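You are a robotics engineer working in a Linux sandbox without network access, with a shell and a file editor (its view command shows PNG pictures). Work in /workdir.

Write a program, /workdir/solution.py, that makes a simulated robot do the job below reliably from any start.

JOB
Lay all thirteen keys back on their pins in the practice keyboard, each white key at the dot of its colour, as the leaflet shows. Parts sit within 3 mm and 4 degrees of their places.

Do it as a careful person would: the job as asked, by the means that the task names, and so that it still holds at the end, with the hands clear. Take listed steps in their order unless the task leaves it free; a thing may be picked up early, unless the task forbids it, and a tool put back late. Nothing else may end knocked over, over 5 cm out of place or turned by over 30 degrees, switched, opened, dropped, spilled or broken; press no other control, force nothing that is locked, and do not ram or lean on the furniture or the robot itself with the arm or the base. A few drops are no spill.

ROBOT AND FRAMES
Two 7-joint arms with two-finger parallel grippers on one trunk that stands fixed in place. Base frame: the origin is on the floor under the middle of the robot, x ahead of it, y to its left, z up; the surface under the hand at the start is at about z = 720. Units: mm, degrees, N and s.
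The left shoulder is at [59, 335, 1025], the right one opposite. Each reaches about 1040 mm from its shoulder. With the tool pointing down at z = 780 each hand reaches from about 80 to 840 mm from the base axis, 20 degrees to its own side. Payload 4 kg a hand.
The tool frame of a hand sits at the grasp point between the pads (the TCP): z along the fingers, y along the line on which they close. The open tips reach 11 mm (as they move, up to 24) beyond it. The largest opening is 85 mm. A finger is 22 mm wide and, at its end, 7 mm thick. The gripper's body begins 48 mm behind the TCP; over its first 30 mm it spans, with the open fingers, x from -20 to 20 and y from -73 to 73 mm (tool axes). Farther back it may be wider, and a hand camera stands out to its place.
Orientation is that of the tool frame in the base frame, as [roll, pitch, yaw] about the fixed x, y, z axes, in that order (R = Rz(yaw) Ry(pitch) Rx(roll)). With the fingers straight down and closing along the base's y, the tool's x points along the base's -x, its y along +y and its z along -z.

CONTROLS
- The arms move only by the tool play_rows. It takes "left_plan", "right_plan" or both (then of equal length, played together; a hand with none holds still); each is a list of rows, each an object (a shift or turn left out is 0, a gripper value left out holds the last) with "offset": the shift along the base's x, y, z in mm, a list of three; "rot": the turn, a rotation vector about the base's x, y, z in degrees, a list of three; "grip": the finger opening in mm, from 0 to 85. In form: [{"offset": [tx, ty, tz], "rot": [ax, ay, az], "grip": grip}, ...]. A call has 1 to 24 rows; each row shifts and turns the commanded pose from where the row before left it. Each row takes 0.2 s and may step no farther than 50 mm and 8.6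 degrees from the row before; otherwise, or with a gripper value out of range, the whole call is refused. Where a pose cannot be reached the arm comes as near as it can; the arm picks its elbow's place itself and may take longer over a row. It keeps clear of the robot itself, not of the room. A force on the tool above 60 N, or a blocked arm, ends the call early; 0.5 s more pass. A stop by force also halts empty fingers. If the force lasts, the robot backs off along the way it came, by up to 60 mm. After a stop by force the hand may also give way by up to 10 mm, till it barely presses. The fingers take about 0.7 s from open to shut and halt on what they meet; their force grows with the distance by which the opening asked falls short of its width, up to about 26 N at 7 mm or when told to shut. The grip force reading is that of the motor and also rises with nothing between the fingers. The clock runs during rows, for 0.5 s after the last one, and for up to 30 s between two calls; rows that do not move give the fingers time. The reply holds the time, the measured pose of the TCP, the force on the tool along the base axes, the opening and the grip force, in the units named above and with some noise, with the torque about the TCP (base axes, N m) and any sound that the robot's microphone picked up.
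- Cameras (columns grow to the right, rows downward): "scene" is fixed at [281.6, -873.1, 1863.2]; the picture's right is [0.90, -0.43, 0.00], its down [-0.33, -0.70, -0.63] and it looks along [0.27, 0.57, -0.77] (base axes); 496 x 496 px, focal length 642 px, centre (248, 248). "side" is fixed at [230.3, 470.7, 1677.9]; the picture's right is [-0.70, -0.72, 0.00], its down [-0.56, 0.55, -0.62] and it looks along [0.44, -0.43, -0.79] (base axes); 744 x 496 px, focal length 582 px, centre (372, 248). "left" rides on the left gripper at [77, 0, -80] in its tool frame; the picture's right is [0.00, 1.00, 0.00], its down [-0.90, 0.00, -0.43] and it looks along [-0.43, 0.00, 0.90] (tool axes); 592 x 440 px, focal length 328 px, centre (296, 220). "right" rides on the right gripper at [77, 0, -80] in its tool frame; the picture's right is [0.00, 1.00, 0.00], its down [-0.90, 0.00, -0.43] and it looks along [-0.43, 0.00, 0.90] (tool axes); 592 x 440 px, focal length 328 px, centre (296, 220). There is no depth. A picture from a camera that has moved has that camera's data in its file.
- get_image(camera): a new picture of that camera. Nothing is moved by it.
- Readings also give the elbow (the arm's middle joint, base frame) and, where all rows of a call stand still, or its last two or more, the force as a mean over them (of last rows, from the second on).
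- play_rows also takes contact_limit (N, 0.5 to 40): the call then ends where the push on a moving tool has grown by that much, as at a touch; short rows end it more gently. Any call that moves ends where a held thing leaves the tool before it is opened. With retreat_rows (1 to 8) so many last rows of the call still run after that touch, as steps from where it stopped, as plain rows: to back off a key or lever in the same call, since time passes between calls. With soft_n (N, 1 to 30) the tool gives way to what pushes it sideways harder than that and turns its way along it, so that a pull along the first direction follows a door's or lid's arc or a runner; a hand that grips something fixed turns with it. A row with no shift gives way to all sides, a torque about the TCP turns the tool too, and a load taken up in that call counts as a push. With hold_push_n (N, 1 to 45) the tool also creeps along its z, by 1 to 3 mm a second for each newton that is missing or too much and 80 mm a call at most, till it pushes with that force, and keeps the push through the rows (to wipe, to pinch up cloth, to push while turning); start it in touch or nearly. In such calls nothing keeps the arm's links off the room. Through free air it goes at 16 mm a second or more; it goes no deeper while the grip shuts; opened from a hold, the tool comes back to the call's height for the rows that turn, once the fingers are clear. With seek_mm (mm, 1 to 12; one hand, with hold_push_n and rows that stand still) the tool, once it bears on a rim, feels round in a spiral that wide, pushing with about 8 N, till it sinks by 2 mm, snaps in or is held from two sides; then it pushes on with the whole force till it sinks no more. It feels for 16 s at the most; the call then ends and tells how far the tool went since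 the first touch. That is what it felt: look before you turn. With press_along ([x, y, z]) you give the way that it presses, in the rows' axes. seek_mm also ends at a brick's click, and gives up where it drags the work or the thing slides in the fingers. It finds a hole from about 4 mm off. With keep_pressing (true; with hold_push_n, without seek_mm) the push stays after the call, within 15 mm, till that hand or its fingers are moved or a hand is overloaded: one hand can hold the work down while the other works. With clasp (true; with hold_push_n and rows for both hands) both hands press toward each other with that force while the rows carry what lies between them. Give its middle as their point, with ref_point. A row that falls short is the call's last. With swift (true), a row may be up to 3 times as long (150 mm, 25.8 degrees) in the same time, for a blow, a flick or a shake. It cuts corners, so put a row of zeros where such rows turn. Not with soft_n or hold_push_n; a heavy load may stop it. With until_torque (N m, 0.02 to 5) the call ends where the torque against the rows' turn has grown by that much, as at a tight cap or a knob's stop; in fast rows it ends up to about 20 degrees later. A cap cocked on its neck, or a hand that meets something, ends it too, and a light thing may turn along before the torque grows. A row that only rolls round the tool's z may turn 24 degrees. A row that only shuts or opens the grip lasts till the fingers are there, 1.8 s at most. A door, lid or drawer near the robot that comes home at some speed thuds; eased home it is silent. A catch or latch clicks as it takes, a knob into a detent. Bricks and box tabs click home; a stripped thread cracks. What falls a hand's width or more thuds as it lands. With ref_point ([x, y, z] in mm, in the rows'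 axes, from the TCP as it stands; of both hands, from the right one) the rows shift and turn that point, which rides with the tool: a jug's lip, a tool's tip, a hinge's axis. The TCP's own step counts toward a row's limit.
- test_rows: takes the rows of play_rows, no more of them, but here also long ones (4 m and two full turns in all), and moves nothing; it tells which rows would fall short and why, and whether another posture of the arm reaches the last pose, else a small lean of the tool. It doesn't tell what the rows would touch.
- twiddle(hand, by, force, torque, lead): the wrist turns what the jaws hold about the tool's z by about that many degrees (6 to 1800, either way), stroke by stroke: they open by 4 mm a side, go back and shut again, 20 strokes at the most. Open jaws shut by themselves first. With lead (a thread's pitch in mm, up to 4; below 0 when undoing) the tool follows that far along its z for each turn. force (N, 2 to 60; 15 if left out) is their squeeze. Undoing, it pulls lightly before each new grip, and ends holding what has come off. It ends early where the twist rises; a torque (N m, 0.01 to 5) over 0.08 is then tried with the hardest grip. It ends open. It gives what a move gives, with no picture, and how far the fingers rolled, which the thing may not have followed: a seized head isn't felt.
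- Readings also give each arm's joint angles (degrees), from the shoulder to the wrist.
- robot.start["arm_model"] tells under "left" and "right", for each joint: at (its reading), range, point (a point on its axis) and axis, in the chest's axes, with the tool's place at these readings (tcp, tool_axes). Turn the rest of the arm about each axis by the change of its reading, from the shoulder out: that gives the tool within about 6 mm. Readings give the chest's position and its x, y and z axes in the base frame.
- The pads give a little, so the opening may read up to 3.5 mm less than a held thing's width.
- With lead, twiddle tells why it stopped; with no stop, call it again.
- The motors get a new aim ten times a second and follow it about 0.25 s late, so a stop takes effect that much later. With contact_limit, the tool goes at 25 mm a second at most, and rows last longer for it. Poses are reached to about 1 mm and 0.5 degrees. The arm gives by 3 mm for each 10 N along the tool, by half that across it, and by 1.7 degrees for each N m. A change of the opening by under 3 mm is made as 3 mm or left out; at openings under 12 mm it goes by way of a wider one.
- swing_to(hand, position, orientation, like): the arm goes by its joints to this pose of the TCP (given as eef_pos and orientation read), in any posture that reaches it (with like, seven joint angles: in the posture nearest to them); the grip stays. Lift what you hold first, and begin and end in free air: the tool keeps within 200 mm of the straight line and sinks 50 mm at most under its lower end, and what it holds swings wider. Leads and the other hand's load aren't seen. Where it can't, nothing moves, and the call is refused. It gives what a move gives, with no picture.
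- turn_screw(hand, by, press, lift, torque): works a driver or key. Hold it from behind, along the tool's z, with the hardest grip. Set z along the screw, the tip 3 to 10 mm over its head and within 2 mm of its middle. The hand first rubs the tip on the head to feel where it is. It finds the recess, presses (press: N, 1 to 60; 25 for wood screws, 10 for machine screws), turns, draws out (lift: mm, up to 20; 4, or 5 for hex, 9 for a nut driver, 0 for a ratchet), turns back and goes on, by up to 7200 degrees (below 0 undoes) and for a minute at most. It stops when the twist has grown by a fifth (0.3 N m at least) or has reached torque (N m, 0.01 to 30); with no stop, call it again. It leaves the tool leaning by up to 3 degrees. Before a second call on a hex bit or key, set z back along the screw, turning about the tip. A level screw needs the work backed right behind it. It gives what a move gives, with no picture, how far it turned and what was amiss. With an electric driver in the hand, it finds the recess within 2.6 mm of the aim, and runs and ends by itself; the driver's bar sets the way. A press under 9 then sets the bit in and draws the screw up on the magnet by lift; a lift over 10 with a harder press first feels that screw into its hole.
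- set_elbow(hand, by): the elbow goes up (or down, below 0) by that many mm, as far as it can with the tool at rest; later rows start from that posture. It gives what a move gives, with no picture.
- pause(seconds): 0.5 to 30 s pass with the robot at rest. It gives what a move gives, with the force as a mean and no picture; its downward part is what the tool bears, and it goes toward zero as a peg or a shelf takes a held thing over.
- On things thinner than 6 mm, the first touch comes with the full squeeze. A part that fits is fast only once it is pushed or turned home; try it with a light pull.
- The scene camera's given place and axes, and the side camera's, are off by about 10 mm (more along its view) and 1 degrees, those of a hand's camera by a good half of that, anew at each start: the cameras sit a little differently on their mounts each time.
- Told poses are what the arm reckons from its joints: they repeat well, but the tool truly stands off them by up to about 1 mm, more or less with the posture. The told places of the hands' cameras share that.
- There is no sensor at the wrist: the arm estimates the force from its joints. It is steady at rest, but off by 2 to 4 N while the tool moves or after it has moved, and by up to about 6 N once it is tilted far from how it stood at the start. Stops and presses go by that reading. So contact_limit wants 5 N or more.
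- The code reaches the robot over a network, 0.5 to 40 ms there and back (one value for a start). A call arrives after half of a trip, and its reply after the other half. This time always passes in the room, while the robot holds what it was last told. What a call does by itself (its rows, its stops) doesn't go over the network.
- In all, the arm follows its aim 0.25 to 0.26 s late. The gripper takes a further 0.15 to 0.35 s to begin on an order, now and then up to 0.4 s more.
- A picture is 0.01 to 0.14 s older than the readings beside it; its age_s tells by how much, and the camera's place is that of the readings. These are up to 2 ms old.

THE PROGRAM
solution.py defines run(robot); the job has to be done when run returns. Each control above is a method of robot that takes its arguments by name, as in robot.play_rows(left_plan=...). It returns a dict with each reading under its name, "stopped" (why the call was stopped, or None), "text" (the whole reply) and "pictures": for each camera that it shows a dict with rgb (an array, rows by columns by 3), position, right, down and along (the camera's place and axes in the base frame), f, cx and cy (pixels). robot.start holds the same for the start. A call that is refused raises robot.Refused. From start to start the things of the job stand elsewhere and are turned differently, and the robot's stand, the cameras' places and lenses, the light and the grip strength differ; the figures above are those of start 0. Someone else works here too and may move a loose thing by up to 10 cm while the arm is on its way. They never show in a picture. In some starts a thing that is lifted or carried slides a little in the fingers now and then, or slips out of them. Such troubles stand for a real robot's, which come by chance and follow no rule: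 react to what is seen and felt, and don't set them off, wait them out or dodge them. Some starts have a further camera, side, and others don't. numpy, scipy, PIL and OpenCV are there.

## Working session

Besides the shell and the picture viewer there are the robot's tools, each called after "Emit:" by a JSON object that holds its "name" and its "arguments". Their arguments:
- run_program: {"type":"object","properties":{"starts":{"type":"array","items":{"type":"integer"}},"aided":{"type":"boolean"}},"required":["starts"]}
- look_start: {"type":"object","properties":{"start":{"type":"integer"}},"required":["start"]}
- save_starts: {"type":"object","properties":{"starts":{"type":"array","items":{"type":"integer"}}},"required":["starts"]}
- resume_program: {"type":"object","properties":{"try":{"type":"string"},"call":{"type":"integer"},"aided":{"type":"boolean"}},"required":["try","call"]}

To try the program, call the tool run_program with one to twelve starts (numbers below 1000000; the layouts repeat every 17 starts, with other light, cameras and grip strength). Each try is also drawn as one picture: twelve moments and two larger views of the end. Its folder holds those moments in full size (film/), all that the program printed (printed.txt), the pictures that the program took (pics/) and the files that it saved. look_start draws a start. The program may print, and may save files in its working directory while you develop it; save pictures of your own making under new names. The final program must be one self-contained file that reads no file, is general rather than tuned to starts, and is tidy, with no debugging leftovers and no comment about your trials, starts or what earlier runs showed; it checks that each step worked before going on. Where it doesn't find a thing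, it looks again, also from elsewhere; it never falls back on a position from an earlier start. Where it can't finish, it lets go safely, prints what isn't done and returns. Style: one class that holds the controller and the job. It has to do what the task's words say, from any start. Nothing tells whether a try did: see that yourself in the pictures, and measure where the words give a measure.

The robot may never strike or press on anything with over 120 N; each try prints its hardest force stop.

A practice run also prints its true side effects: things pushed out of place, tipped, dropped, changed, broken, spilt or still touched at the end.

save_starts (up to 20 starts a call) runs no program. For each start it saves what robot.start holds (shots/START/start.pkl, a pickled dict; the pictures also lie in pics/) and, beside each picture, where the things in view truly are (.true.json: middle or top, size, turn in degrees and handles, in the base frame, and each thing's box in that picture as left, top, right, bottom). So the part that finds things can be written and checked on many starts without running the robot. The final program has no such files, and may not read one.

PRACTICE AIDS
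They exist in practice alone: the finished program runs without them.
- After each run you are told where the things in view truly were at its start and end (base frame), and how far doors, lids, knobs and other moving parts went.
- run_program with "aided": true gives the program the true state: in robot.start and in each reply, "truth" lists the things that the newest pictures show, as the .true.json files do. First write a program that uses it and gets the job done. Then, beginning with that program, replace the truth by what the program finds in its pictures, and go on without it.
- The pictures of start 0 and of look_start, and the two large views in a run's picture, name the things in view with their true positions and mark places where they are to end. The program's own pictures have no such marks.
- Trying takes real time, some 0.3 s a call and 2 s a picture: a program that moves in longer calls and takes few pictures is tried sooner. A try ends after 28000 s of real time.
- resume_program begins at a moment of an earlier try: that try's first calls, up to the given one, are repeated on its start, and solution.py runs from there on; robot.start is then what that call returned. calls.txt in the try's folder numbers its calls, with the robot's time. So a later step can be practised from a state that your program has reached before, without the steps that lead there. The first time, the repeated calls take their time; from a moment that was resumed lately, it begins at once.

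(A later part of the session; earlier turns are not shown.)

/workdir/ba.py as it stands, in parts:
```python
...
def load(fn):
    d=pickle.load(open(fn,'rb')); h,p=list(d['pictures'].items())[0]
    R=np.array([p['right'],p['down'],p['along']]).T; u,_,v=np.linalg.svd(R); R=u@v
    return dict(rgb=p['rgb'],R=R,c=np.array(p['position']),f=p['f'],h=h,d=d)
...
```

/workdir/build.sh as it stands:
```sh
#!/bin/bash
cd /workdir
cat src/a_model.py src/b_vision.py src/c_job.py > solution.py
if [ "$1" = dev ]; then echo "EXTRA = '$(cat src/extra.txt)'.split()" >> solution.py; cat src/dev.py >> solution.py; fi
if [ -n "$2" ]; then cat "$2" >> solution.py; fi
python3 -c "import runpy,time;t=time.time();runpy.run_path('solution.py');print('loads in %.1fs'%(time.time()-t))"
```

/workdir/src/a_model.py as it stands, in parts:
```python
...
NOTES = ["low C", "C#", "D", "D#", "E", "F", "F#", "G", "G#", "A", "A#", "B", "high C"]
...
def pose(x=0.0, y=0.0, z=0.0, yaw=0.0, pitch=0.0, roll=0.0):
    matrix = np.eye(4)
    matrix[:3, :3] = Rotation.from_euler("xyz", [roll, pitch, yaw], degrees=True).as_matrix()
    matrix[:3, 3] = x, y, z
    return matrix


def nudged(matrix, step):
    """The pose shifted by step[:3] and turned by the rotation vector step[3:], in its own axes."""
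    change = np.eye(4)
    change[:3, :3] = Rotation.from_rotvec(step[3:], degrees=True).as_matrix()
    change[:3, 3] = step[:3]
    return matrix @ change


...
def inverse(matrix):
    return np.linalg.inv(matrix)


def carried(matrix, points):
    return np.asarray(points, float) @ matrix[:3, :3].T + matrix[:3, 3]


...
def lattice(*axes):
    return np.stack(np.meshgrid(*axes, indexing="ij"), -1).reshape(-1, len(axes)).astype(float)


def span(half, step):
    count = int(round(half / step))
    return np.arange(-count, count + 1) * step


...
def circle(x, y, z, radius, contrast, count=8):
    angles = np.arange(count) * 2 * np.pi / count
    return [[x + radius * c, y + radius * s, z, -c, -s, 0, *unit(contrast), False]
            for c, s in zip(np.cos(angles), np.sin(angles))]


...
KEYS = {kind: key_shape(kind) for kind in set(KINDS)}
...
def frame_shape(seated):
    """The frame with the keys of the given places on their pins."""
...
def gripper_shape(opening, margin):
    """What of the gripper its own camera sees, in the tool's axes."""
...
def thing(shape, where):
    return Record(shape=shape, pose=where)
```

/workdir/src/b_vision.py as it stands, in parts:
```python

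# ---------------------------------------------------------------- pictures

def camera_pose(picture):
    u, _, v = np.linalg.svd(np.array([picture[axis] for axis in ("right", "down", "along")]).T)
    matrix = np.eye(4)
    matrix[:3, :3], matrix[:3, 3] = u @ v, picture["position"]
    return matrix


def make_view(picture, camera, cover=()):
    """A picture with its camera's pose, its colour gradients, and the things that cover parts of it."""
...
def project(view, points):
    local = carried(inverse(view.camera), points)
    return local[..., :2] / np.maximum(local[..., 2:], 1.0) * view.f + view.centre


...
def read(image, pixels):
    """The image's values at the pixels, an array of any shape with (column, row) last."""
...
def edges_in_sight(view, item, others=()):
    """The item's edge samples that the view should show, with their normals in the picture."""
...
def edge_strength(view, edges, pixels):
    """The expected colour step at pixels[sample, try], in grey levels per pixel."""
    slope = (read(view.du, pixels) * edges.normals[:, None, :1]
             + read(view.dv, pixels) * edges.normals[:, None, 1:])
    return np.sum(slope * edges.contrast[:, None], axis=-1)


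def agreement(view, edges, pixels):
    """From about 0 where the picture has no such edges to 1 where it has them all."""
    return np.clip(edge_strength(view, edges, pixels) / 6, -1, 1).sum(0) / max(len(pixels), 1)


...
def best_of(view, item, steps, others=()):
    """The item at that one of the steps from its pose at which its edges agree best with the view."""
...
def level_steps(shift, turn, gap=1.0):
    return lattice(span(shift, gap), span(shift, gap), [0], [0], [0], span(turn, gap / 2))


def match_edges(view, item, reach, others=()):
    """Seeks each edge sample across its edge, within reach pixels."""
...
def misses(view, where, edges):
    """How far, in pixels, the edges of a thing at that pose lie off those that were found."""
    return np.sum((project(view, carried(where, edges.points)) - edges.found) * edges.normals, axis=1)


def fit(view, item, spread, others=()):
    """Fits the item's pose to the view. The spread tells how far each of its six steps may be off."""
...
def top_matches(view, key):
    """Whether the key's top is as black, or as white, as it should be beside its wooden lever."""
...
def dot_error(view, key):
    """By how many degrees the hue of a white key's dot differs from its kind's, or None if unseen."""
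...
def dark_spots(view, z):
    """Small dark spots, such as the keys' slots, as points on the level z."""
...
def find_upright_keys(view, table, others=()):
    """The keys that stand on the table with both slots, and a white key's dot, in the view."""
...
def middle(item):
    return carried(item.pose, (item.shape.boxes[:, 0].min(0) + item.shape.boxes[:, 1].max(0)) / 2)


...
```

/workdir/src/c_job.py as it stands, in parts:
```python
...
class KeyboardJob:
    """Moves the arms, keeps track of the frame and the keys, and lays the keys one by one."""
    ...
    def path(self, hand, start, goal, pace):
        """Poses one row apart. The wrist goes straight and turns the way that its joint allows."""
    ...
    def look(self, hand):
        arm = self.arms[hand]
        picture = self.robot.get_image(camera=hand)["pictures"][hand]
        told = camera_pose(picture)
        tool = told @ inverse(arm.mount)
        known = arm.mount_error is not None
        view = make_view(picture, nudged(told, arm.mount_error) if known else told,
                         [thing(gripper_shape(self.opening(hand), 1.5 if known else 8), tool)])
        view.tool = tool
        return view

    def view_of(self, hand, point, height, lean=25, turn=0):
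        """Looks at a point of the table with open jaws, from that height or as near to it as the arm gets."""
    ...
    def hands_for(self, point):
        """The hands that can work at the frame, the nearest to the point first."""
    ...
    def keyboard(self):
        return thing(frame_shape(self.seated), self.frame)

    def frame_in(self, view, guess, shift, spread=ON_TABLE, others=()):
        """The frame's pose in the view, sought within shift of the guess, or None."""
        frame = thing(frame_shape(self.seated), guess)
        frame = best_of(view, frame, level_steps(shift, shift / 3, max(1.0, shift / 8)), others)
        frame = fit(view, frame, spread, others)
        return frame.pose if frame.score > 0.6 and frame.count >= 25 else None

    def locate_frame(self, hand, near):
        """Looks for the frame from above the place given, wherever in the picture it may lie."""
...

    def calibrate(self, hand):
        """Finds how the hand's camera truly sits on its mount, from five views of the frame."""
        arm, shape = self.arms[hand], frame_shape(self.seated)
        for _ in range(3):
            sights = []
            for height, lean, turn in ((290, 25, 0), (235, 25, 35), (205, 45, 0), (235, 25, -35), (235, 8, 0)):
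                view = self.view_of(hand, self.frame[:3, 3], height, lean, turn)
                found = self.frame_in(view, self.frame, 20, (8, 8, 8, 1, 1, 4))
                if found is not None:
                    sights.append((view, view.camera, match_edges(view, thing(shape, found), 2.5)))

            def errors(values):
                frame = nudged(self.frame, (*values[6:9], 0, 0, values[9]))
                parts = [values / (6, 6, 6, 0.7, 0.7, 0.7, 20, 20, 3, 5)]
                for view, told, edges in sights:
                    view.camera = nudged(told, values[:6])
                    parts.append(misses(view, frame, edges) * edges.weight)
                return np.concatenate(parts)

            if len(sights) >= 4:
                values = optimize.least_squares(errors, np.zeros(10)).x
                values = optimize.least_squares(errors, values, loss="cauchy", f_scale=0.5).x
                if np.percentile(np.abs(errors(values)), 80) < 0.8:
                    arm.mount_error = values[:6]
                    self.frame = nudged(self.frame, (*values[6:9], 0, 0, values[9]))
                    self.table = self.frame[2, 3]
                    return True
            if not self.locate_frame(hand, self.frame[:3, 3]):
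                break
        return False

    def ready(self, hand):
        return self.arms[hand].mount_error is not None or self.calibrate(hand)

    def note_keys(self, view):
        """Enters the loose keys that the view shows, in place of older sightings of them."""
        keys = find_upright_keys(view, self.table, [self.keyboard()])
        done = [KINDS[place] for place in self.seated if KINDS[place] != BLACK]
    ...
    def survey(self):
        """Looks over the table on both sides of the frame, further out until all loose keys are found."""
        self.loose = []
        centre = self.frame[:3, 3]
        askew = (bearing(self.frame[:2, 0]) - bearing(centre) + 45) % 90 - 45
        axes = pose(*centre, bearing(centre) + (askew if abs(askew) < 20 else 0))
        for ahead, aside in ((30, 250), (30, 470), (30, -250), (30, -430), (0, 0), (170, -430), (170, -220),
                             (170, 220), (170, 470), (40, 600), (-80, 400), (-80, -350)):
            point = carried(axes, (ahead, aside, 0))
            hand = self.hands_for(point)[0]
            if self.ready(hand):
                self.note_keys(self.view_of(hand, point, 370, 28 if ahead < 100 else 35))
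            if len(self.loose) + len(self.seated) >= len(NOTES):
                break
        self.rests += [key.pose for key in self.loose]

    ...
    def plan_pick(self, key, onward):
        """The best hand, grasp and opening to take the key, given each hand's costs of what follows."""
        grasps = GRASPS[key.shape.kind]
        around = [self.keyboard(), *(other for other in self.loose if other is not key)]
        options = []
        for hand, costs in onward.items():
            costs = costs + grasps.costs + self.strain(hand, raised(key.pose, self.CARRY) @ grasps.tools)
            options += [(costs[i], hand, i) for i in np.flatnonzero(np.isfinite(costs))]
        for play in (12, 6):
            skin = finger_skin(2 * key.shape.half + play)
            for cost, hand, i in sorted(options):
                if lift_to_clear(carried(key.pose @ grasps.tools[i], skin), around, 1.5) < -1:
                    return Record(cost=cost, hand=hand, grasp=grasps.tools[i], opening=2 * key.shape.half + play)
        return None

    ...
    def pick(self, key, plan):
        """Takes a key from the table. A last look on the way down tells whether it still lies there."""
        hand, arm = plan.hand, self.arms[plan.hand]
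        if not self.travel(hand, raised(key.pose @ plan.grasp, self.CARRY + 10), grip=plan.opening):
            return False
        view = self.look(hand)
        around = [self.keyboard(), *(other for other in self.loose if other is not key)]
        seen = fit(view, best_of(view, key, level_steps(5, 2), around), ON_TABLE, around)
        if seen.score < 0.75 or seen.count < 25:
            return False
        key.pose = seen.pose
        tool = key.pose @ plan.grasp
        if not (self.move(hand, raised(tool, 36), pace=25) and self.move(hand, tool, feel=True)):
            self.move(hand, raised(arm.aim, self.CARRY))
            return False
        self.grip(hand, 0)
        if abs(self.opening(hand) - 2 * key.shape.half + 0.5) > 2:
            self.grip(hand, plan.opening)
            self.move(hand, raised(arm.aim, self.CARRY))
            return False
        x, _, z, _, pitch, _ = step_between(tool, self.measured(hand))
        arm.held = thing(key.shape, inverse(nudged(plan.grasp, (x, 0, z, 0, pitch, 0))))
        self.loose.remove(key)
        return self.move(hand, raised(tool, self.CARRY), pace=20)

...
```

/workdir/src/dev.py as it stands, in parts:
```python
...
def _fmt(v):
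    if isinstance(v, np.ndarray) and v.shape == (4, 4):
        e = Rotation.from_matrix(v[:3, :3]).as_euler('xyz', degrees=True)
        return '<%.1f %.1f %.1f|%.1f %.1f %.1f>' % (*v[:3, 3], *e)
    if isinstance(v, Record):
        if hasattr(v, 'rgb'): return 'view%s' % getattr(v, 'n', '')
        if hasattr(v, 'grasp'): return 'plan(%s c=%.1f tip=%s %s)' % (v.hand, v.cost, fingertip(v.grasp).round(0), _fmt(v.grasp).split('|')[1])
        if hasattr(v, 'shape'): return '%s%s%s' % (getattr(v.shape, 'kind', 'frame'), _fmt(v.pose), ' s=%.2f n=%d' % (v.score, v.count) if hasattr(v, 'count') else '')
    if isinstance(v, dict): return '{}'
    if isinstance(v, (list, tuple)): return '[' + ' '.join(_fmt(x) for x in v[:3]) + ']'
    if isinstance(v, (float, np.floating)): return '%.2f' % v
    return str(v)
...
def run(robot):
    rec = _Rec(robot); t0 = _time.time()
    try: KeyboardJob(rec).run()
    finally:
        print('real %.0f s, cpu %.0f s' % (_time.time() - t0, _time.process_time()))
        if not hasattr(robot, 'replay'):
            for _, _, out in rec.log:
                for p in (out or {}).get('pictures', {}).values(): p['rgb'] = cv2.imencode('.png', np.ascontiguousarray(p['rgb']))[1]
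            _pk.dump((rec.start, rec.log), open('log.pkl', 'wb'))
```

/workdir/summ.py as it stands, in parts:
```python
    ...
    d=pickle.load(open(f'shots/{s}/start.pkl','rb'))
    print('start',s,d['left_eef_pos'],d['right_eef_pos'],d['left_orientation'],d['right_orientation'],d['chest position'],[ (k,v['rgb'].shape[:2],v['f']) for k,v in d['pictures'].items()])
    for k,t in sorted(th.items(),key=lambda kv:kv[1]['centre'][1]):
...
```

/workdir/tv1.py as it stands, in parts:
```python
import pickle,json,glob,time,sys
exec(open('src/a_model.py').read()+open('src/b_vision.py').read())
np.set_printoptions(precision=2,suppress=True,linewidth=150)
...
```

View /workdir/runs/007_start0/film.png

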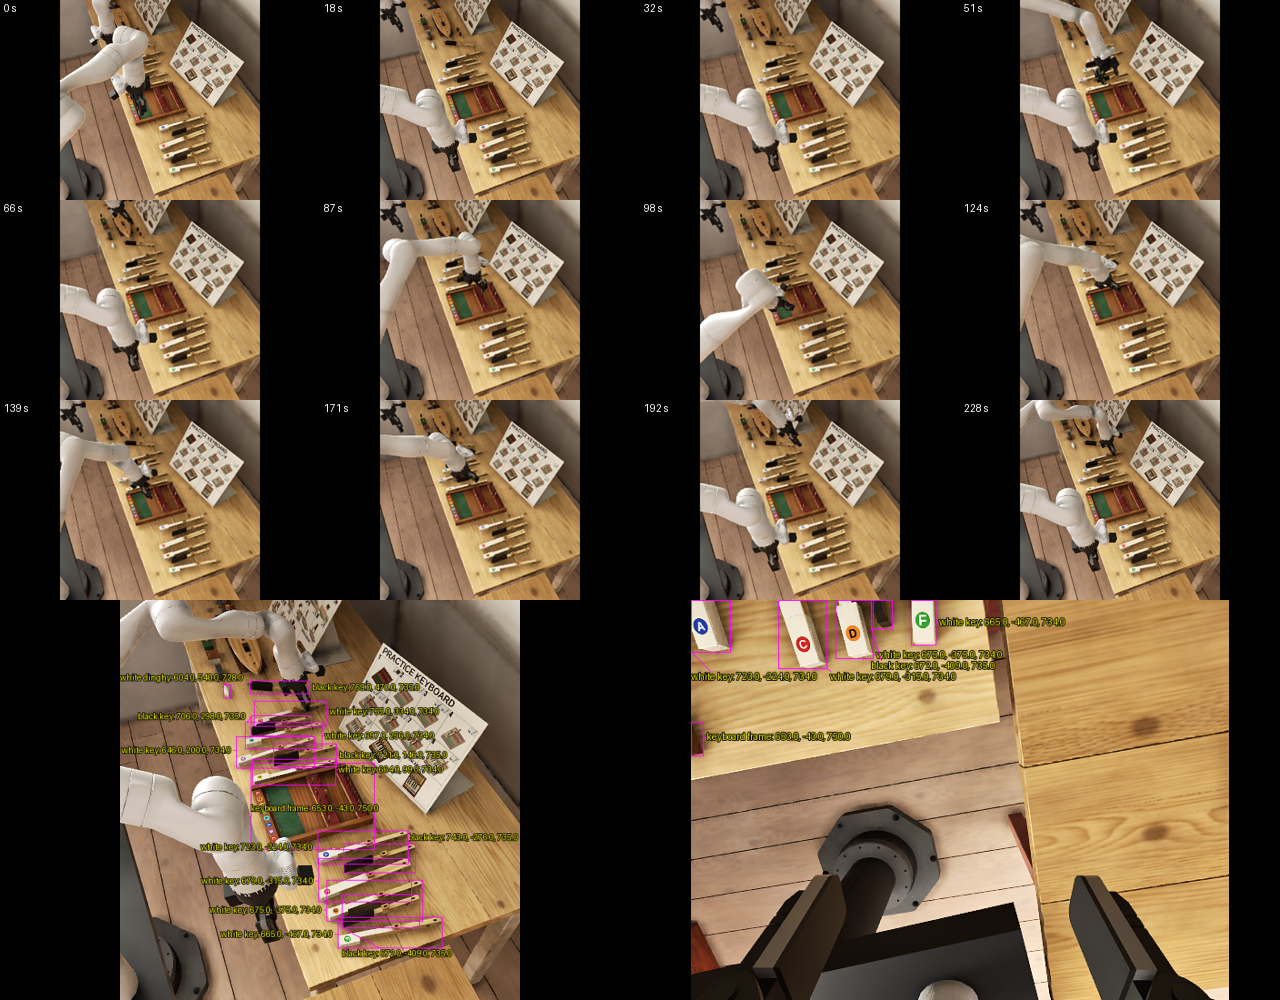

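```bash
cd /workdir && cat > off.py <<'E'
"""offline helpers: load a run's pictures"""
import json, glob, os, pickle, runpy, types, numpy as np, cv2
from PIL import Image
np.set_printoptions(precision=2, suppress=True, linewidth=170)
def lib():
    src = ''.join(open('/workdir/src/'+f).read() for f in ('a_model.py','b_vision.py','c_job.py'))
    m = types.ModuleType('sol'); exec(compile(src,'sol','exec'), m.__dict__); return m
S = lib()
def pic(fn):
    d = json.load(open(fn[:-4]+'.json')); d['rgb'] = np.array(Image.open(fn).convert('RGB')); return d
def pics(run):
    """call number -> (camera, picture)"""
    run = glob.glob('/workdir/runs/%s*'%run)[0]
    calls = [l.split() for l in open(run+'/calls.txt')]
    nums = [int(c[0]) for c in calls if c[-1]=='get_image']
    files = sorted((f for f in glob.glob(run+'/pics/*.png') if not os.path.basename(f).startswith('000')), key=lambda f:int(os.path.basename(f).split('_')[0]))
    nums = nums[-len(files):]
    return {n:f for n,f in zip(nums,files)}
def log(run):
    return pickle.load(open(glob.glob('/workdir/runs/%s*'%run)[0]+'/log.pkl','rb'))
MOUNT = None
def mount():
    st = pickle.load(open('/workdir/shots/0/start.pkl','rb'))
    r,p,y = st['left_orientation']
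    return S.inverse(S.pose(*st['left_eef_pos'],y,p,r)) @ S.camera_pose(st['pictures']['left'])
MOUNT = mount()
def view(fn, err=None, opening=85):
    p = pic(fn); told = S.camera_pose(p); tool = told @ S.inverse(MOUNT)
    v = S.make_view(p, told if err is None else S.nudged(told, np.array(err,float)), [S.thing(S.gripper_shape(opening, 8 if err is None else 1.5), tool)])
    v.tool = tool; v.told = told; v.raw = p['rgb']; return v
def fmt(v):
    e = S.Rotation.from_matrix(v[:3, :3]).as_euler('xyz', degrees=True)
    return '<%.1f %.1f %.1f|%.1f %.1f %.1f>' % (*v[:3, 3], *e)
def draw(v, items, sc=2):
    im = cv2.resize(v.raw, None, fx=sc, fy=sc, interpolation=cv2.INTER_CUBIC)
    for it in items:
        e = S.edges_in_sight(v, it, [o for o in items if o is not it])
        st = S.edge_strength(v, e, e.pixels[:,None])[:,0] if len(e.pixels) else []
        for p,s in zip(e.pixels, st):
            cv2.circle(im, tuple(int(round(x*16)) for x in (p+0.5)*sc-0.5), 20, (0,255,0) if s>3 else (255,0,255), -1, cv2.LINE_AA, 4)
    return im
E
cat > tmp/t3.py <<'E'
import sys; sys.path.insert(0,'/workdir')
from off import *
P = pics('007')
print({n:f[-13:-4] for n,f in P.items()})
err=[1.6,-5.1,5.4,-.37,-.48,-.11]
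for n in P:
    if n>81 and 'right' in P[n]:
        v=view(P[n],err)
        print(n, fmt(v.tool), [(k.shape.kind, S.middle(k)[:2].round(), round(k.score,2)) for k in S.find_upright_keys(v,720)])
        if n<92: Image.fromarray(v.raw).save('tmp/v%d.png'%n)
E
python3 tmp/t3.py
```

```text
{5: '007_scene', 6: '008_right', 7: '/009_left', 8: '/010_side', 10: '013_right', 13: '/017_left', 15: '/020_left', 17: '/022_left', 22: '/029_left', 24: '/031_left', 26: '/034_left', 28: '/037_left', 31: '041_right', 33: '043_right', 35: '046_right', 37: '048_right', 39: '051_right', 41: '053_right', 43: '056_right', 45: '058_right', 47: '061_right', 49: '063_right', 54: '070_right', 56: '072_right', 58: '075_right', 60: '077_right', 62: '079_right', 67: '085_right', 69: '088_right', 71: '090_right', 73: '093_right', 75: '095_right', 77: '097_right', 79: '100_right', 81: '102_right', 83: '104_right', 85: '107_right', 87: '109_right', 89: '112_right', 92: '/116_left', 94: '/118_left', 96: '/120_left', 98: '/123_left', 101: '126_right', 104: '/130_left'}
83 <591.4 -466.2 986.0|179.9 -28.1 -14.0> [('black', array([ 744., -276.]), np.float64(1.0)), ('black', array([ 673., -410.]), np.float64(1.0)), ('A', array([ 724., -224.]), np.float64(1.0)), ('D', array([ 676., -375.]), np.float64(1.0)), ('F', array([ 666., -467.]), np.float64(1.0))]
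85 <611.9 -65.6 985.6|179.7 -28.1 25.6> [('black', array([ 744., -276.]), np.float64(1.0)), ('black', array([722., 146.]), np.float64(1.0)), ('E', array([666.,  99.]), np.float64(1.0)), ('B', array([647., 200.]), np.float64(1.0))]
87 <698.1 -475.3 983.1|179.7 -35.2 -12.6> [('black', array([ 673., -410.]), np.float64(1.0))]
89 <719.4 -288.8 982.8|179.6 -35.2 3.9> [('black', array([ 744., -277.]), np.float64(1.0)), ('A', array([ 724., -224.]), np.float64(1.0))]
101 <489.6 -380.6 985.4|179.8 -28.3 -6.7> [('black', array([ 673., -410.]), np.float64(1.0))]
```

```bash
cd /workdir && cat > tmp/t3.py <<'E'
import sys; sys.path.insert(0,'/workdir')
from off import *
P = pics('007')
err=[1.6,-5.1,5.4,-.37,-.48,-.11]
v=view(P[83],err)
k=S.thing(S.KEYS['high C'], S.pose(679,-315,720,-2)@S.pose(14,0,0))
k=S.fit(v,S.best_of(v,k,S.level_steps(6,3)),S.ON_TABLE)
print(fmt(k.pose),k.score,k.share,S.top_matches(v,k),S.dot_error(v,k))
sp=S.dark_spots(v,743); print(len(sp))
loc=S.carried(S.inverse(k.pose),sp); print(loc[np.abs(loc[:,1])<15])
im=draw(v,[k])
for p in S.project(v,sp): cv2.circle(im,tuple(int(x) for x in p*2),6,(0,0,255),1)
Image.fromarray(im).save('tmp/a.png')
E
python3 tmp/t3.py
```

```text
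<694.3 -316.6 720.0|0.0 -0.0 -2.2> 1.0 0.7804878048780488 True None
133
[[  94.89   -2.64   23.  ]
 [   0.61    2.68   23.  ]
 [-232.33   -3.41   23.  ]
 [   2.96   -6.23   23.  ]
 [  -4.08   -5.51   23.  ]]
```

View /workdir/tmp/a.png

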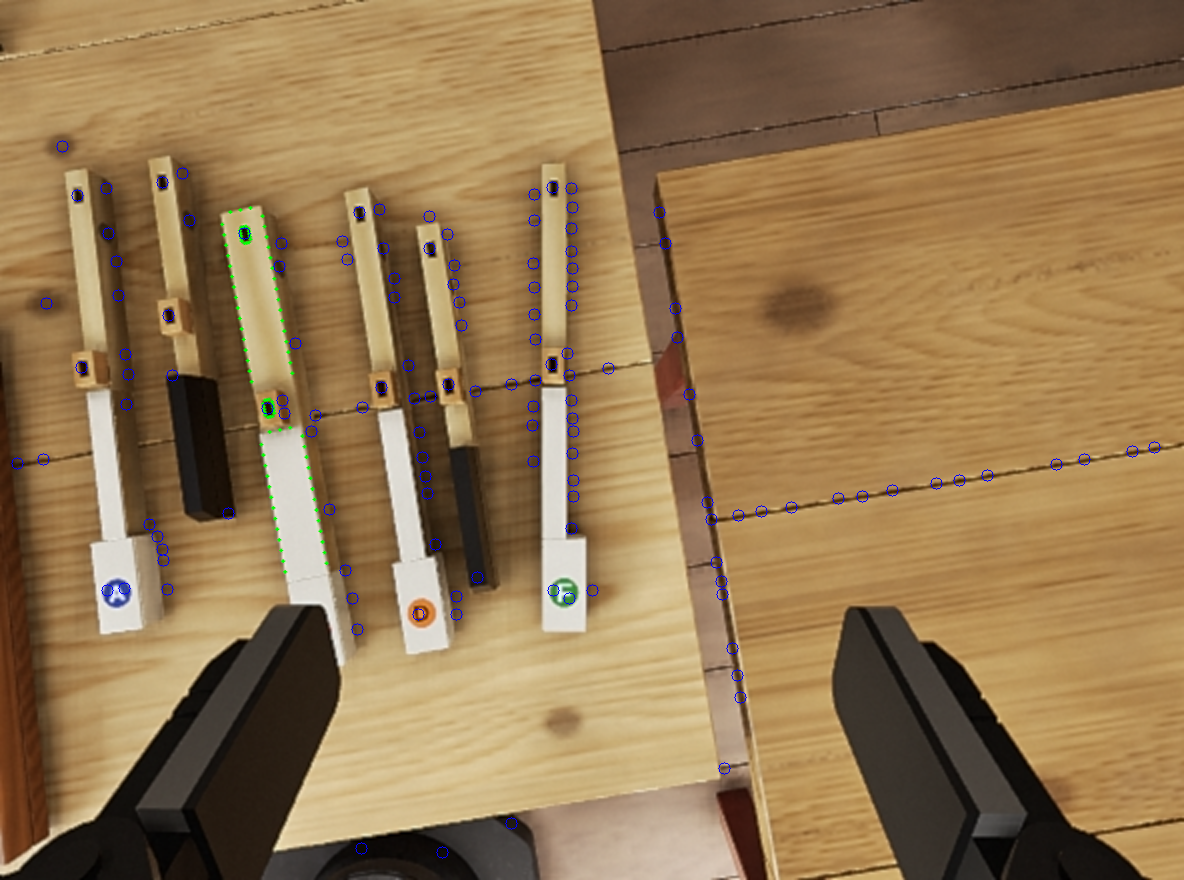

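```bash
cd /workdir && cat > tmp/t4.py <<'E'
import sys,time; sys.path.insert(0,'/workdir')
from off import *
from scipy import optimize
P = pics('007')
def calib(views, frame0):
    shape=S.frame_shape([])
    values=np.zeros(10); sights=[]
    def frame(values): return S.nudged(frame0,(*values[6:9],0,0,values[9]))
    def errors(values):
        parts=[values/(6,6,6,0.7,0.7,0.7,20,20,3,5)]
        for view,edges in sights:
            view.camera=S.nudged(view.told,values[:6])
            parts.append(S.misses(view,frame(values),edges)*edges.weight)
        return np.concatenate(parts)
    for view in views:
        t=time.time()
        view.camera=S.nudged(view.told,values[:6])
        steps=S.lattice(S.span(9,1.5),S.span(9,1.5),S.span(9,3),[0],[0],S.span(1.5,0.5))
        f=S.best_of(view,S.thing(shape,frame(values)),steps)
        f=S.fit(view,f,(4,4,4,1,1,2))
        if f.score>0.6:
            sights.append((view,S.match_edges(view,f,2.5)))
            values=optimize.least_squares(errors,values,loss='soft_l1',f_scale=0.5).x
        print('  ',fmt(f.pose),'%.2f'%f.score,values,'%.1fs'%(time.time()-t))
    for reach in (3,2.5,2):
        errors(values)
        sights=[(v,S.match_edges(v,S.thing(shape,frame(values)),reach)) for v,_ in sights]
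        values=optimize.least_squares(errors,values,loss='cauchy',f_scale=0.5).x
        print(values[:6],fmt(frame(values)),np.percentile(np.abs(errors(values)),[50,80]),[round(float(S.agreement(v,e,e.pixels[:,None])[0]),2) for v,e in sights])
    return values
for ns in ([13,15,17,22,24],[31,33,35,37,39],[43,45,47,49,54],[58,60,62,67,69],[73,75,77,79,81]):
    calib([view(P[n]) for n in ns],S.pose(651.7,-45.8,720,-6.2))
E
python3 tmp/t4.py
```

```text
   <653.4 -47.1 721.2|-0.3 0.6 -5.6> 0.90 [ 0.21  0.32  0.96  0.42 -0.58  0.01  4.67  0.54  0.23  0.56] 0.2s
   <657.7 -43.1 720.4|0.1 -0.0 -5.7> 0.90 [-0.66  5.13  0.99  0.43 -0.6   0.01  0.77  3.5   0.24  0.53] 0.2s
   <652.8 -41.9 720.2|-0.0 -0.1 -5.7> 0.83 [-0.21  4.63  1.7   0.39 -0.7  -0.29  1.1   3.53 -0.44  0.83] 0.2s
   <652.7 -43.3 719.4|0.0 -0.1 -5.4> 0.85 [-0.57  5.63  1.96  0.42 -0.6  -0.16  0.27  3.56 -0.79  0.72] 0.2s
   <652.4 -42.4 719.5|0.2 -0.2 -5.6> 0.87 [-0.79  5.53  2.01  0.4  -0.55  0.26  0.29  3.54 -0.82  0.29] 0.2s
[-0.91  5.62  1.88  0.41 -0.52  0.12] <652.3 -42.3 719.3|0.0 0.0 -5.8> [0.23 0.6 ] [0.91, 0.91, 0.79, 0.86, 0.88]
[-0.9   5.62  1.86  0.41 -0.52  0.14] <652.3 -42.3 719.4|0.0 0.0 -5.8> [0.21 0.55] [0.91, 0.91, 0.79, 0.86, 0.88]
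[-0.96  5.64  1.86  0.42 -0.51  0.12] <652.3 -42.3 719.4|0.0 0.0 -5.8> [0.17 0.47] [0.91, 0.91, 0.79, 0.86, 0.88]
   <650.6 -45.4 725.4|-0.4 -0.4 -6.2> 0.89 [ 0.3  -0.16  4.59 -0.16 -0.61 -0.   -3.14  2.1   0.69 -0.03] 0.2s
   <649.6 -46.2 720.8|0.3 0.1 -6.2> 0.82 [ 2.06 -4.94  4.63 -0.27 -0.48 -0.01  1.72  2.41  0.71 -0.01] 0.2s
   <653.7 -44.3 720.7|-0.0 -0.2 -6.2> 0.69 [ 1.27 -4.57  5.11 -0.31 -0.37  0.66  1.16  2.1   0.18 -0.68] 0.2s
   <653.2 -43.0 720.5|-0.1 0.0 -6.8> 0.91 [ 2.   -4.93  4.97 -0.28 -0.46  0.59  1.72  2.3   0.4  -0.6 ] 0.2s
   <653.3 -43.3 720.6|-0.0 -0.2 -6.7> 0.84 [ 2.27 -5.17  4.3  -0.32 -0.53 -0.09  1.7   2.38  1.04  0.09] 0.2s
[ 2.34 -5.18  4.16 -0.32 -0.54 -0.09] <653.7 -43.6 721.2|0.0 0.0 -6.1> [0.27 0.64] [0.88, 0.82, 0.72, 0.92, 0.84]
[ 2.26 -5.19  4.19 -0.33 -0.52 -0.13] <653.7 -43.6 721.2|0.0 0.0 -6.1> [0.24 0.57] [0.88, 0.82, 0.71, 0.92, 0.84]
[ 2.16 -5.21  4.21 -0.34 -0.49 -0.12] <653.7 -43.5 721.2|0.0 0.0 -6.1> [0.18 0.44] [0.88, 0.82, 0.71, 0.92, 0.84]
   <650.7 -45.7 725.7|-0.4 -0.5 -6.2> 0.88 [ 0.31 -0.17  4.88 -0.18 -0.69 -0.   -3.29  2.15  0.71 -0.01] 0.2s
   <649.1 -46.2 720.5|0.3 0.1 -6.2> 0.83 [ 2.33 -4.31  4.72 -0.26 -0.52 -0.01  1.4   1.71  0.71 -0.  ] 0.2s
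   <652.9 -44.8 720.2|0.0 -0.1 -6.2> 0.73 [ 2.03 -4.23  6.85 -0.27 -0.48  0.25  1.27  1.59 -1.57 -0.24] 0.2s
   <652.7 -43.8 718.6|0.0 0.0 -6.4> 0.91 [ 2.07 -4.93  6.06 -0.34 -0.55  0.07  1.31  2.1  -0.75 -0.06] 0.2s
   <652.9 -43.3 719.5|0.2 -0.0 -6.3> 0.82 [ 2.2  -5.04  5.6  -0.35 -0.57 -0.24  1.27  2.18 -0.31  0.24] 0.2s
[ 2.44 -5.05  5.43 -0.36 -0.64 -0.25] <653.2 -43.8 719.7|0.0 0.0 -5.9> [0.33 0.72] [0.89, 0.84, 0.74, 0.92, 0.84]
[ 2.44 -5.03  5.45 -0.36 -0.64 -0.26] <653.2 -43.8 719.7|0.0 0.0 -5.9> [0.3  0.68] [0.9, 0.85, 0.74, 0.92, 0.87]
[ 2.32 -5.02  5.53 -0.36 -0.61 -0.28] <653.2 -43.8 719.7|0.0 0.0 -5.9> [0.26 0.6 ] [0.9, 0.85, 0.74, 0.92, 0.87]
   <650.5 -45.6 725.3|-0.4 -0.5 -6.2> 0.88 [ 0.35 -0.16  4.51 -0.14 -0.8  -0.   -3.64  2.6   0.69 -0.01] 0.2s
   <648.9 -45.7 721.1|0.4 0.2 -6.2> 0.81 [ 1.83 -4.84  4.73 -0.28 -0.53  0.02  1.22  2.52  0.7  -0.02] 0.2s
   <653.2 -43.8 720.5|0.0 -0.1 -6.2> 0.74 [ 1.53 -4.71  5.19 -0.29 -0.48  0.26  1.04  2.37  0.15 -0.26] 0.2s
   <653.1 -43.3 720.2|0.0 0.0 -6.4> 0.91 [ 1.83 -4.66  5.32 -0.25 -0.51  0.28  1.28  2.34  0.01 -0.28] 0.2s
   <653.0 -43.1 720.3|0.1 -0.1 -6.5> 0.84 [ 1.94 -4.82  5.05 -0.29 -0.54 -0.07  1.23  2.39  0.28  0.07] 0.2s
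[ 2.02 -4.81  4.99 -0.28 -0.56 -0.04] <653.2 -43.6 720.3|0.0 0.0 -6.2> [0.27 0.66] [0.88, 0.83, 0.74, 0.91, 0.85]
[ 2.04 -4.79  4.98 -0.28 -0.57 -0.03] <653.2 -43.6 720.3|0.0 0.0 -6.2> [0.25 0.63] [0.88, 0.84, 0.74, 0.92, 0.86]
[ 1.82 -4.81  5.1  -0.29 -0.51 -0.05] <653.2 -43.5 720.3|0.0 0.0 -6.1> [0.21 0.45] [0.88, 0.84, 0.74, 0.92, 0.86]
   <650.5 -45.7 725.3|-0.4 -0.5 -6.2> 0.88 [ 0.32 -0.16  4.47 -0.15 -0.74 -0.   -3.47  2.41  0.68 -0.02] 0.2s
   <649.2 -46.0 720.9|0.4 0.2 -6.2> 0.82 [ 1.73 -5.04  4.61 -0.29 -0.51 -0.02  1.41  2.54  0.7   0.02] 0.2s
   <653.4 -43.6 720.9|0.0 -0.1 -6.2> 0.72 [ 1.41 -5.    4.46 -0.33 -0.46  0.43  1.18  2.44  0.86 -0.44] 0.2s
   <653.5 -43.0 721.1|0.0 0.0 -6.6> 0.91 [ 2.02 -4.97  4.82 -0.26 -0.5   0.43  1.7   2.37  0.56 -0.45] 0.2s
   <653.6 -43.4 720.4|0.1 -0.2 -6.6> 0.83 [ 2.14 -5.15  4.65 -0.32 -0.54  0.03  1.63  2.4   0.66 -0.03] 0.2s
[ 2.22 -5.12  4.56 -0.31 -0.55  0.11] <653.6 -43.6 720.7|0.0 0.0 -6.3> [0.25 0.61] [0.87, 0.83, 0.76, 0.92, 0.81]
[ 2.2  -5.11  4.58 -0.3  -0.55  0.14] <653.6 -43.6 720.7|0.0 0.0 -6.3> [0.23 0.57] [0.87, 0.83, 0.76, 0.92, 0.81]
[ 2.05 -5.13  4.64 -0.32 -0.51  0.11] <653.6 -43.6 720.7|0.0 0.0 -6.3> [0.18 0.46] [0.87, 0.83, 0.76, 0.92, 0.81]
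```

```bash
cd /workdir && cat > tmp/t5.py <<'E'
import sys,time; sys.path.insert(0,'/workdir')
from off import *
P = pics('007')
ims=[]
for n,err in ((92,[-0.96,5.64,1.86,0.42,-0.51,0.12]),(83,[2.0,-5.0,4.9,-.32,-.53,-.05])):
    v=view(P[n],err)
    im=cv2.resize(v.raw,None,fx=3,fy=3,interpolation=cv2.INTER_CUBIC)
    im=(255*(im/255)**0.6).astype(np.uint8)
    for s in (1,-1):
        for x,y in ((11,42.6),(-11,42.6),(11,50.1)):
            for p in S.project(v,S.carried(v.tool,S.lattice([x],[s*y],np.arange(-25,12,3)))):
                cv2.circle(im, tuple(int(round(c*16)) for c in (p+0.5)*3-0.5), 20, (0,255,0), -1, cv2.LINE_AA, 4)
    ims.append(im[840:,130:1650])
Image.fromarray(np.vstack(ims)).save('tmp/a.png')
E
python3 tmp/t5.py
```

```text
(no output)
```

View /workdir/tmp/a.png

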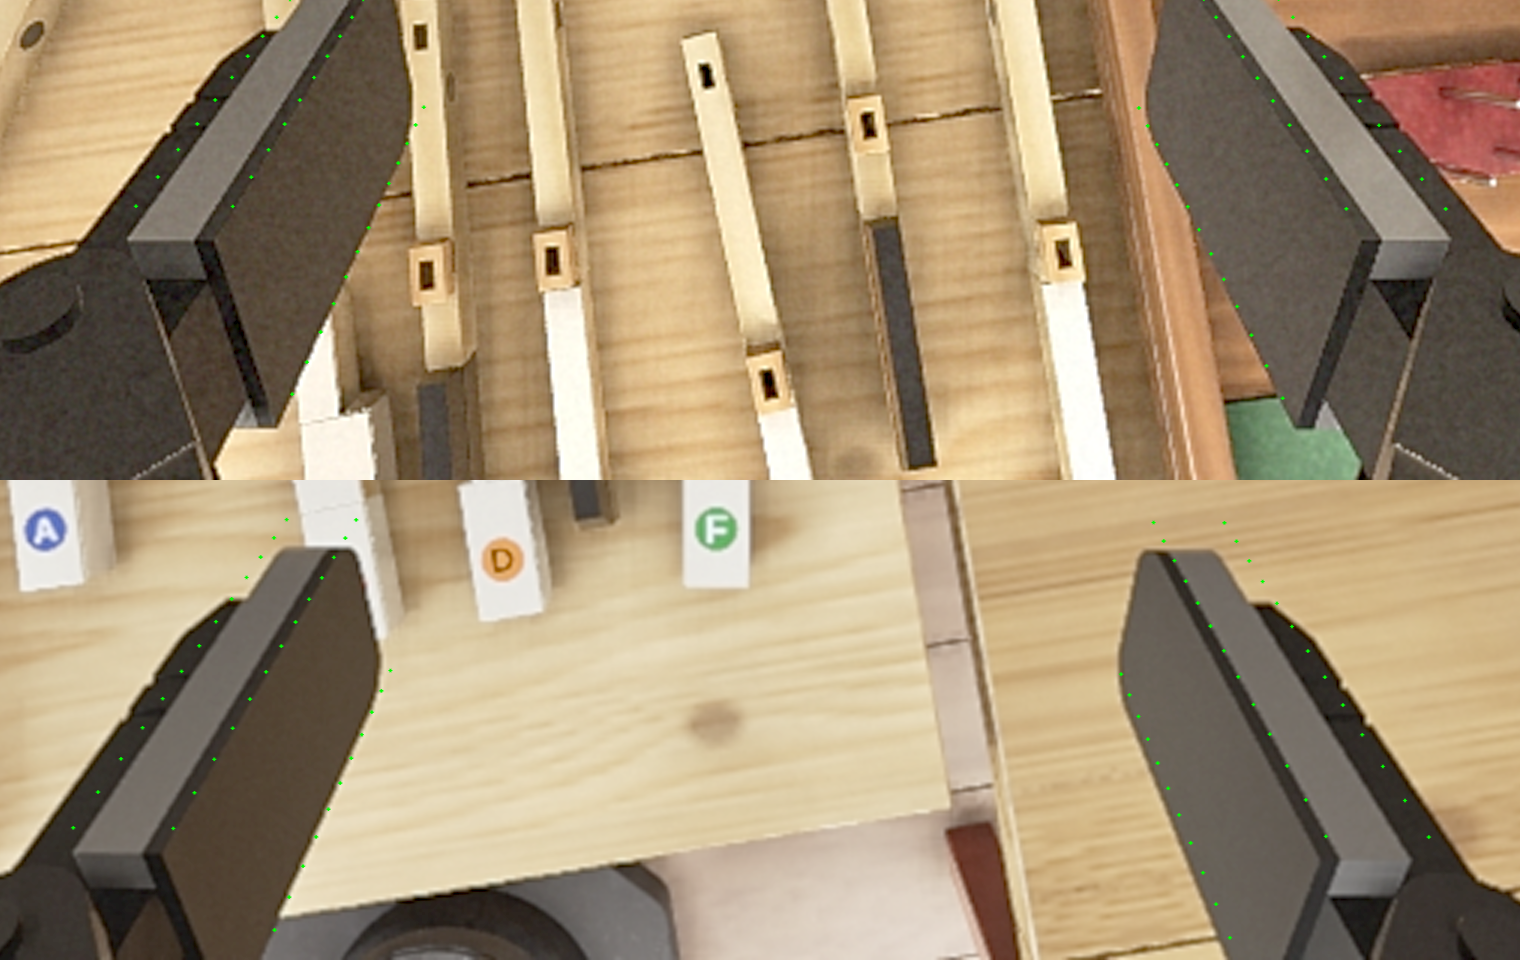

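```bash
cd /workdir && python3 - <<'E'
import re
s=open('src/c_job.py').read()
a=s.index('    def calibrate(self, hand):'); b=s.index('    def ready(self, hand):')
s=s[:a]+'''    def calibrate(self, hand):
        """Works out how the hand's camera truly sits on its mount, from five views of the frame."""
        shape, first, sights = frame_shape(self.seated), self.frame, []
        values = np.zeros(10)                # six steps of the camera, then the frame's shift and turn

        def frame_at(values):
            return thing(shape, nudged(first, (*values[6:9], 0, 0, values[9])))

        def errors(values):
            parts = [values / (6, 6, 6, 0.7, 0.7, 0.7, 20, 20, 3, 5)]
            for view, edges in sights:
                view.camera = nudged(view.told, values[:6])
                parts.append(misses(view, frame_at(values).pose, edges) * edges.weight)
            return np.concatenate(parts)

        for height, lean, turn in ((290, 25, 0), (235, 25, 35), (205, 45, 0), (235, 25, -35), (235, 8, 0)):
            view = self.view_of(hand, first[:3, 3], height, lean, turn)
            view.camera = nudged(view.told, values[:6])
            steps = lattice(span(12, 1.5), span(12, 1.5), span(9, 3), [0], [0], span(1.5, 0.5))
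            seen = fit(view, best_of(view, frame_at(values), steps), (4, 4, 4, 1, 1, 2))
            if seen.score > 0.6:
                sights.append((view, match_edges(view, seen, 2.5)))
                values = optimize.least_squares(errors, values, loss="soft_l1", f_scale=0.5).x
        if len(sights) < 4:
            return False
        for reach in (3, 2.5, 2):
            errors(values)
            sights = [(view, match_edges(view, frame_at(values), reach)) for view, _ in sights]
            values = optimize.least_squares(errors, values, loss="cauchy", f_scale=0.5).x
        errors(values)
        if min(agreement(view, edges, edges.pixels[:, None])[0] for view, edges in sights) < 0.55:
            return False
        self.arms[hand].mount_error, self.frame = values[:6], frame_at(values).pose
        self.table = self.frame[2, 3]
        return True

'''+s[b:]
s=s.replace('''        return self.arms[hand].mount_error is not None or self.calibrate(hand)
''','''        """Sees to it that the hand's camera is calibrated."""
        return self.arms[hand].mount_error is not None or any(
            self.calibrate(hand) or not self.locate_frame(hand, self.frame[:3, 3]) and False for _ in range(3))
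''')
s=s.replace('''        return self.arms[hand].mount_error is not None or any(
            self.calibrate(hand) or not self.locate_frame(hand, self.frame[:3, 3]) and False for _ in range(3))
''','''        for _ in range(3):
            if self.arms[hand].mount_error is not None or self.calibrate(hand):
                return True
            self.locate_frame(hand, self.frame[:3, 3])
        return False
''')
s=s.replace("        view.tool = tool\n","        view.told, view.tool = told, tool\n")
s=s.replace("self.loose.remove(key)","self.loose = self.others(key)")
s=s.replace("around = [self.keyboard(), *(other for other in self.loose if other is not key)]","around = [self.keyboard(), *self.others(key)]")
s=s.replace('''    def frame_in(self, view''','''    def others(self, key):
        return [other for other in self.loose if other is not key]

    def frame_in(self, view''')
a=s.index('        for ahead, aside in ((30, 250)'); b=s.index('        self.rests +=')
s=s[:a]+'''        rounds = [[(-40, 260), (-40, 460), (-40, -320)], [(90, 470), (90, 230), (90, -230), (90, -450)],
                  [(-130, 460), (-130, 230), (-40, 0), (-130, -230), (-130, -450), (-40, 620), (-40, -560)]]
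        for stops in rounds:
            points = [carried(axes, (ahead, aside, 0)) for ahead, aside in stops]
            for point in sorted(points, key=lambda point: self.arms[self.hands_for(point)[0]].parked):
                hand = self.hands_for(point)[0]
                if len(self.loose) + len(self.seated) < len(NOTES) and self.ready(hand):
                    self.note_keys(self.view_of(hand, point, 370))
'''+s[b:]
open('src/c_job.py','w').write(s)
d=open('src/dev.py').read()
a=d.index("            for _, _, out in rec.log:")
d=d[:a]+'''            _pk.dump([(n, k, o and {x: y for x, y in o.items() if x not in ('pictures', 'text', 'truth')}) for n, k, o in [('start', {}, rec.start)] + rec.log], open('log.pkl', 'wb'))
'''
d=d.replace("    try: KeyboardJob(rec).run()\n","    try: KeyboardJob(rec).run()\n    except Exception:\n        import traceback; print(traceback.format_exc())\n")
open('src/dev.py','w').write(d)
E
./build.sh dev
```

```text
loads in 0.5s
```

Emit:
{"name": "run_program", "arguments": {"starts": [0]}}

```text
start 0: the program ran to its end; ended at 1019 s after 483 calls; force stops 0; side effects: none; picture: runs/008_start0/film.png
truly, at the start (base frame, mm): keyboard frame middle [653.0, -43.0, 750.0], turned -96.0 degrees; white key middle [755.0, 334.0, 734.0], turned -92.0 degrees; black key middle [721.0, 146.0, 735.0], turned -94.0 degrees; white key middle [675.0, -375.0, 734.0], turned -94.0 degrees; black key middle [743.0, -276.0, 735.0], turned -95.0 degrees; white key middle [664.0, 99.0, 734.0], turned -96.0 degrees; white key middle [665.0, -467.0, 734.0], turned -104.0 degrees; black key middle [769.0, 470.0, 735.0], turned -122.0 degrees; white key middle [697.0, 256.0, 734.0], turned -94.0 degrees; black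 key middle [706.0, 298.0, 735.0], turned -95.0 degrees; white key middle [723.0, -224.0, 734.0], turned -96.0 degrees; black key middle [672.0, -409.0, 735.0], turned -95.0 degrees; white key middle [646.0, 200.0, 734.0], turned -90.0 degrees; white key middle [679.0, -315.0, 734.0], turned -92.0 degrees
truly, at the end (base frame, mm): keyboard frame middle [653.0, -43.0, 750.0], turned -96.0 degrees; white key middle [673.0, 38.0, 760.0], turned -96.0 degrees; black key middle [695.0, -2.0, 761.0], turned -96.0 degrees; white key middle [671.0, 14.0, 760.0], turned -96.0 degrees; black key middle [690.0, -44.0, 761.0], turned -96.0 degrees; white key middle [669.0, -9.0, 760.0], turned -96.0 degrees; white key middle [666.0, -32.0, 760.0], turned -96.0 degrees; black key middle [784.0, 493.0, 726.0], turned 71.0 degrees; white key middle [663.0, -55.0, 760.0], turned -96.0 degrees; black key middle [698.0, 26.0, 761.0], turned -96.0 degrees; white key middle [661.0, -79.0, 760.0], turned -96.0 degrees; black key middle [687.0, -71.0, 761.0], turned -96.0 degrees; white key middle [646.0, 200.0, 734.0], turned -90.0 degrees; white key middle [679.0, -315.0, 734.0], turned -92.0 degrees; white dinghy middle [604.0, 540.0, 728.0], turned -95.0 degrees; steel ballast middle [611.0, 635.0, 735.0], turned -95.0 degrees
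 n=55 w=12.0 F=[0.8, -1.6, 1.3]
#238 t499 lay(right, 8) -> True 
#240 t501 frame_in(view240, <654.1 -41.6 719.0|0.0 -0.0 -6.4>) -> <654.6 -43.5 719.0|0.0 -0.0 -6.0> s=0.77 n=511
#240 t501 seat_error(view240, 8) -> [ 0.06 -0.29  3.21 -0.02 -0.31 -0.06] s=1.00 n=76
#240 t501 fill(8) -> True 
#240 t501 plan_pick(A<737.8 -226.9 718.9|0.0 -0.0 -5.8> s=1.00 n=115, {}) -> plan(right c=16.1 tip=[48.  0.  9.] 180.0 -15.0 0.0>) 
   STOP #246 stopped in row 6 (right hand): the held thing left the tool; the commanded pose is now the measured one
#246 t514 move(right, <779.6 -232.0 832.5|-180.0 -15.0 -5.7>) -> False at <779.6 -231.9 832.9|-179.9 -15.0 -5.6> q=[23.4, 60.9, 37.3, 54.8, -34.3, 58.2, 2.5] F=[1.3, 1.0, -1.9]
#246 t514 pick(A<737.9 -227.8 718.9|0.0 -0.0 -5.7> s=1.00 n=115, plan(right c=16.1 tip=[48.  0.  9.] 180.0 -15.0 0.0>)) -> False s=0.99 n=93 w=0.0 q=[23.4, 60.9, 37.3, 54.8, -34.3, 58.2, 2.5]
#269 t572 swing(right, <447.9 -466.8 982.8|180.0 -25.0 -19.4>) -> True 
#280 t590 survey() -> None B(647,201,0) A(732,-227,-6) high C(680,-316,-2)
#280 t590 plan_pick(A<745.4 -230.0 718.9|-0.0 -0.0 -5.5> s=1.00 n=107, {}) -> plan(right c=16.1 tip=[48.  0.  9.] 180.0 -15.0 0.0>) 
#287 t606 pick(A<743.6 -229.6 718.9|-0.0 -0.0 -5.6> s=1.00 n=107, plan(right c=16.1 tip=[48.  0.  9.] 180.0 -15.0 0.0>)) -> True s=1.00 n=93 w=12.0 q=[8.3, 58.7, -1.9, 52.2, 6.8, 54.7, -18.1]
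#289 t608 check_hold(right, view289) -> [-0.32 -0.37  0.45  0.   -0.12 -0.11] s=0.94 n=38 w=12.0 F=[1.0, 0.2, -0.7]
#289 t608 frame_in(view289, <654.6 -43.5 719.0|0.0 -0.0 -6.0>) -> <653.8 -42.2 719.0|0.0 -0.0 -6.1> s=0.61 n=243
#289 t608 drop_height(9, <42.2 0.4 31.0|180.0 -15.0 0.1>) -> 14.03 
#292 t612 check_hold(right, view292) -> [-0.04  0.01  0.38  0.   -0.1   0.24] s=1.00 n=38 w=12.0 F=[0.6, -1.4, 3.0]
#294 t615 lay(right, 9) -> True 
#296 t617 frame_in(view296, <653.8 -42.2 719.0|0.0 -0.0 -6.1>) -> <654.5 -43.7 719.0|0.0 -0.0 -6.0> s=0.76 n=523
#296 t617 seat_error(view296, 9) -> [-0.34 -0.32  3.51 -0.19 -0.01 -0.1 ] s=0.94 n=112
#296 t617 fill(9) -> True 
#327 t683 survey() -> None B(647,201,0) high C(679,-317,-2)
#358 t751 survey() -> None B(647,201,0) high C(680,-317,-2)
#389 t817 survey() -> None B(646,201,0) high C(679,-317,-2)
#420 t883 survey() -> None B(647,201,0) high C(679,-317,-2)
#451 t949 survey() -> None B(646,201,0) high C(679,-317,-2)
#482 t1016 survey() -> None B(646,201,0) high C(680,-317,-2)
#482 t1016 fill(10) -> False 
Not laid: ['A#', 'B', 'high C']
real 1441 s, cpu 190 s
```

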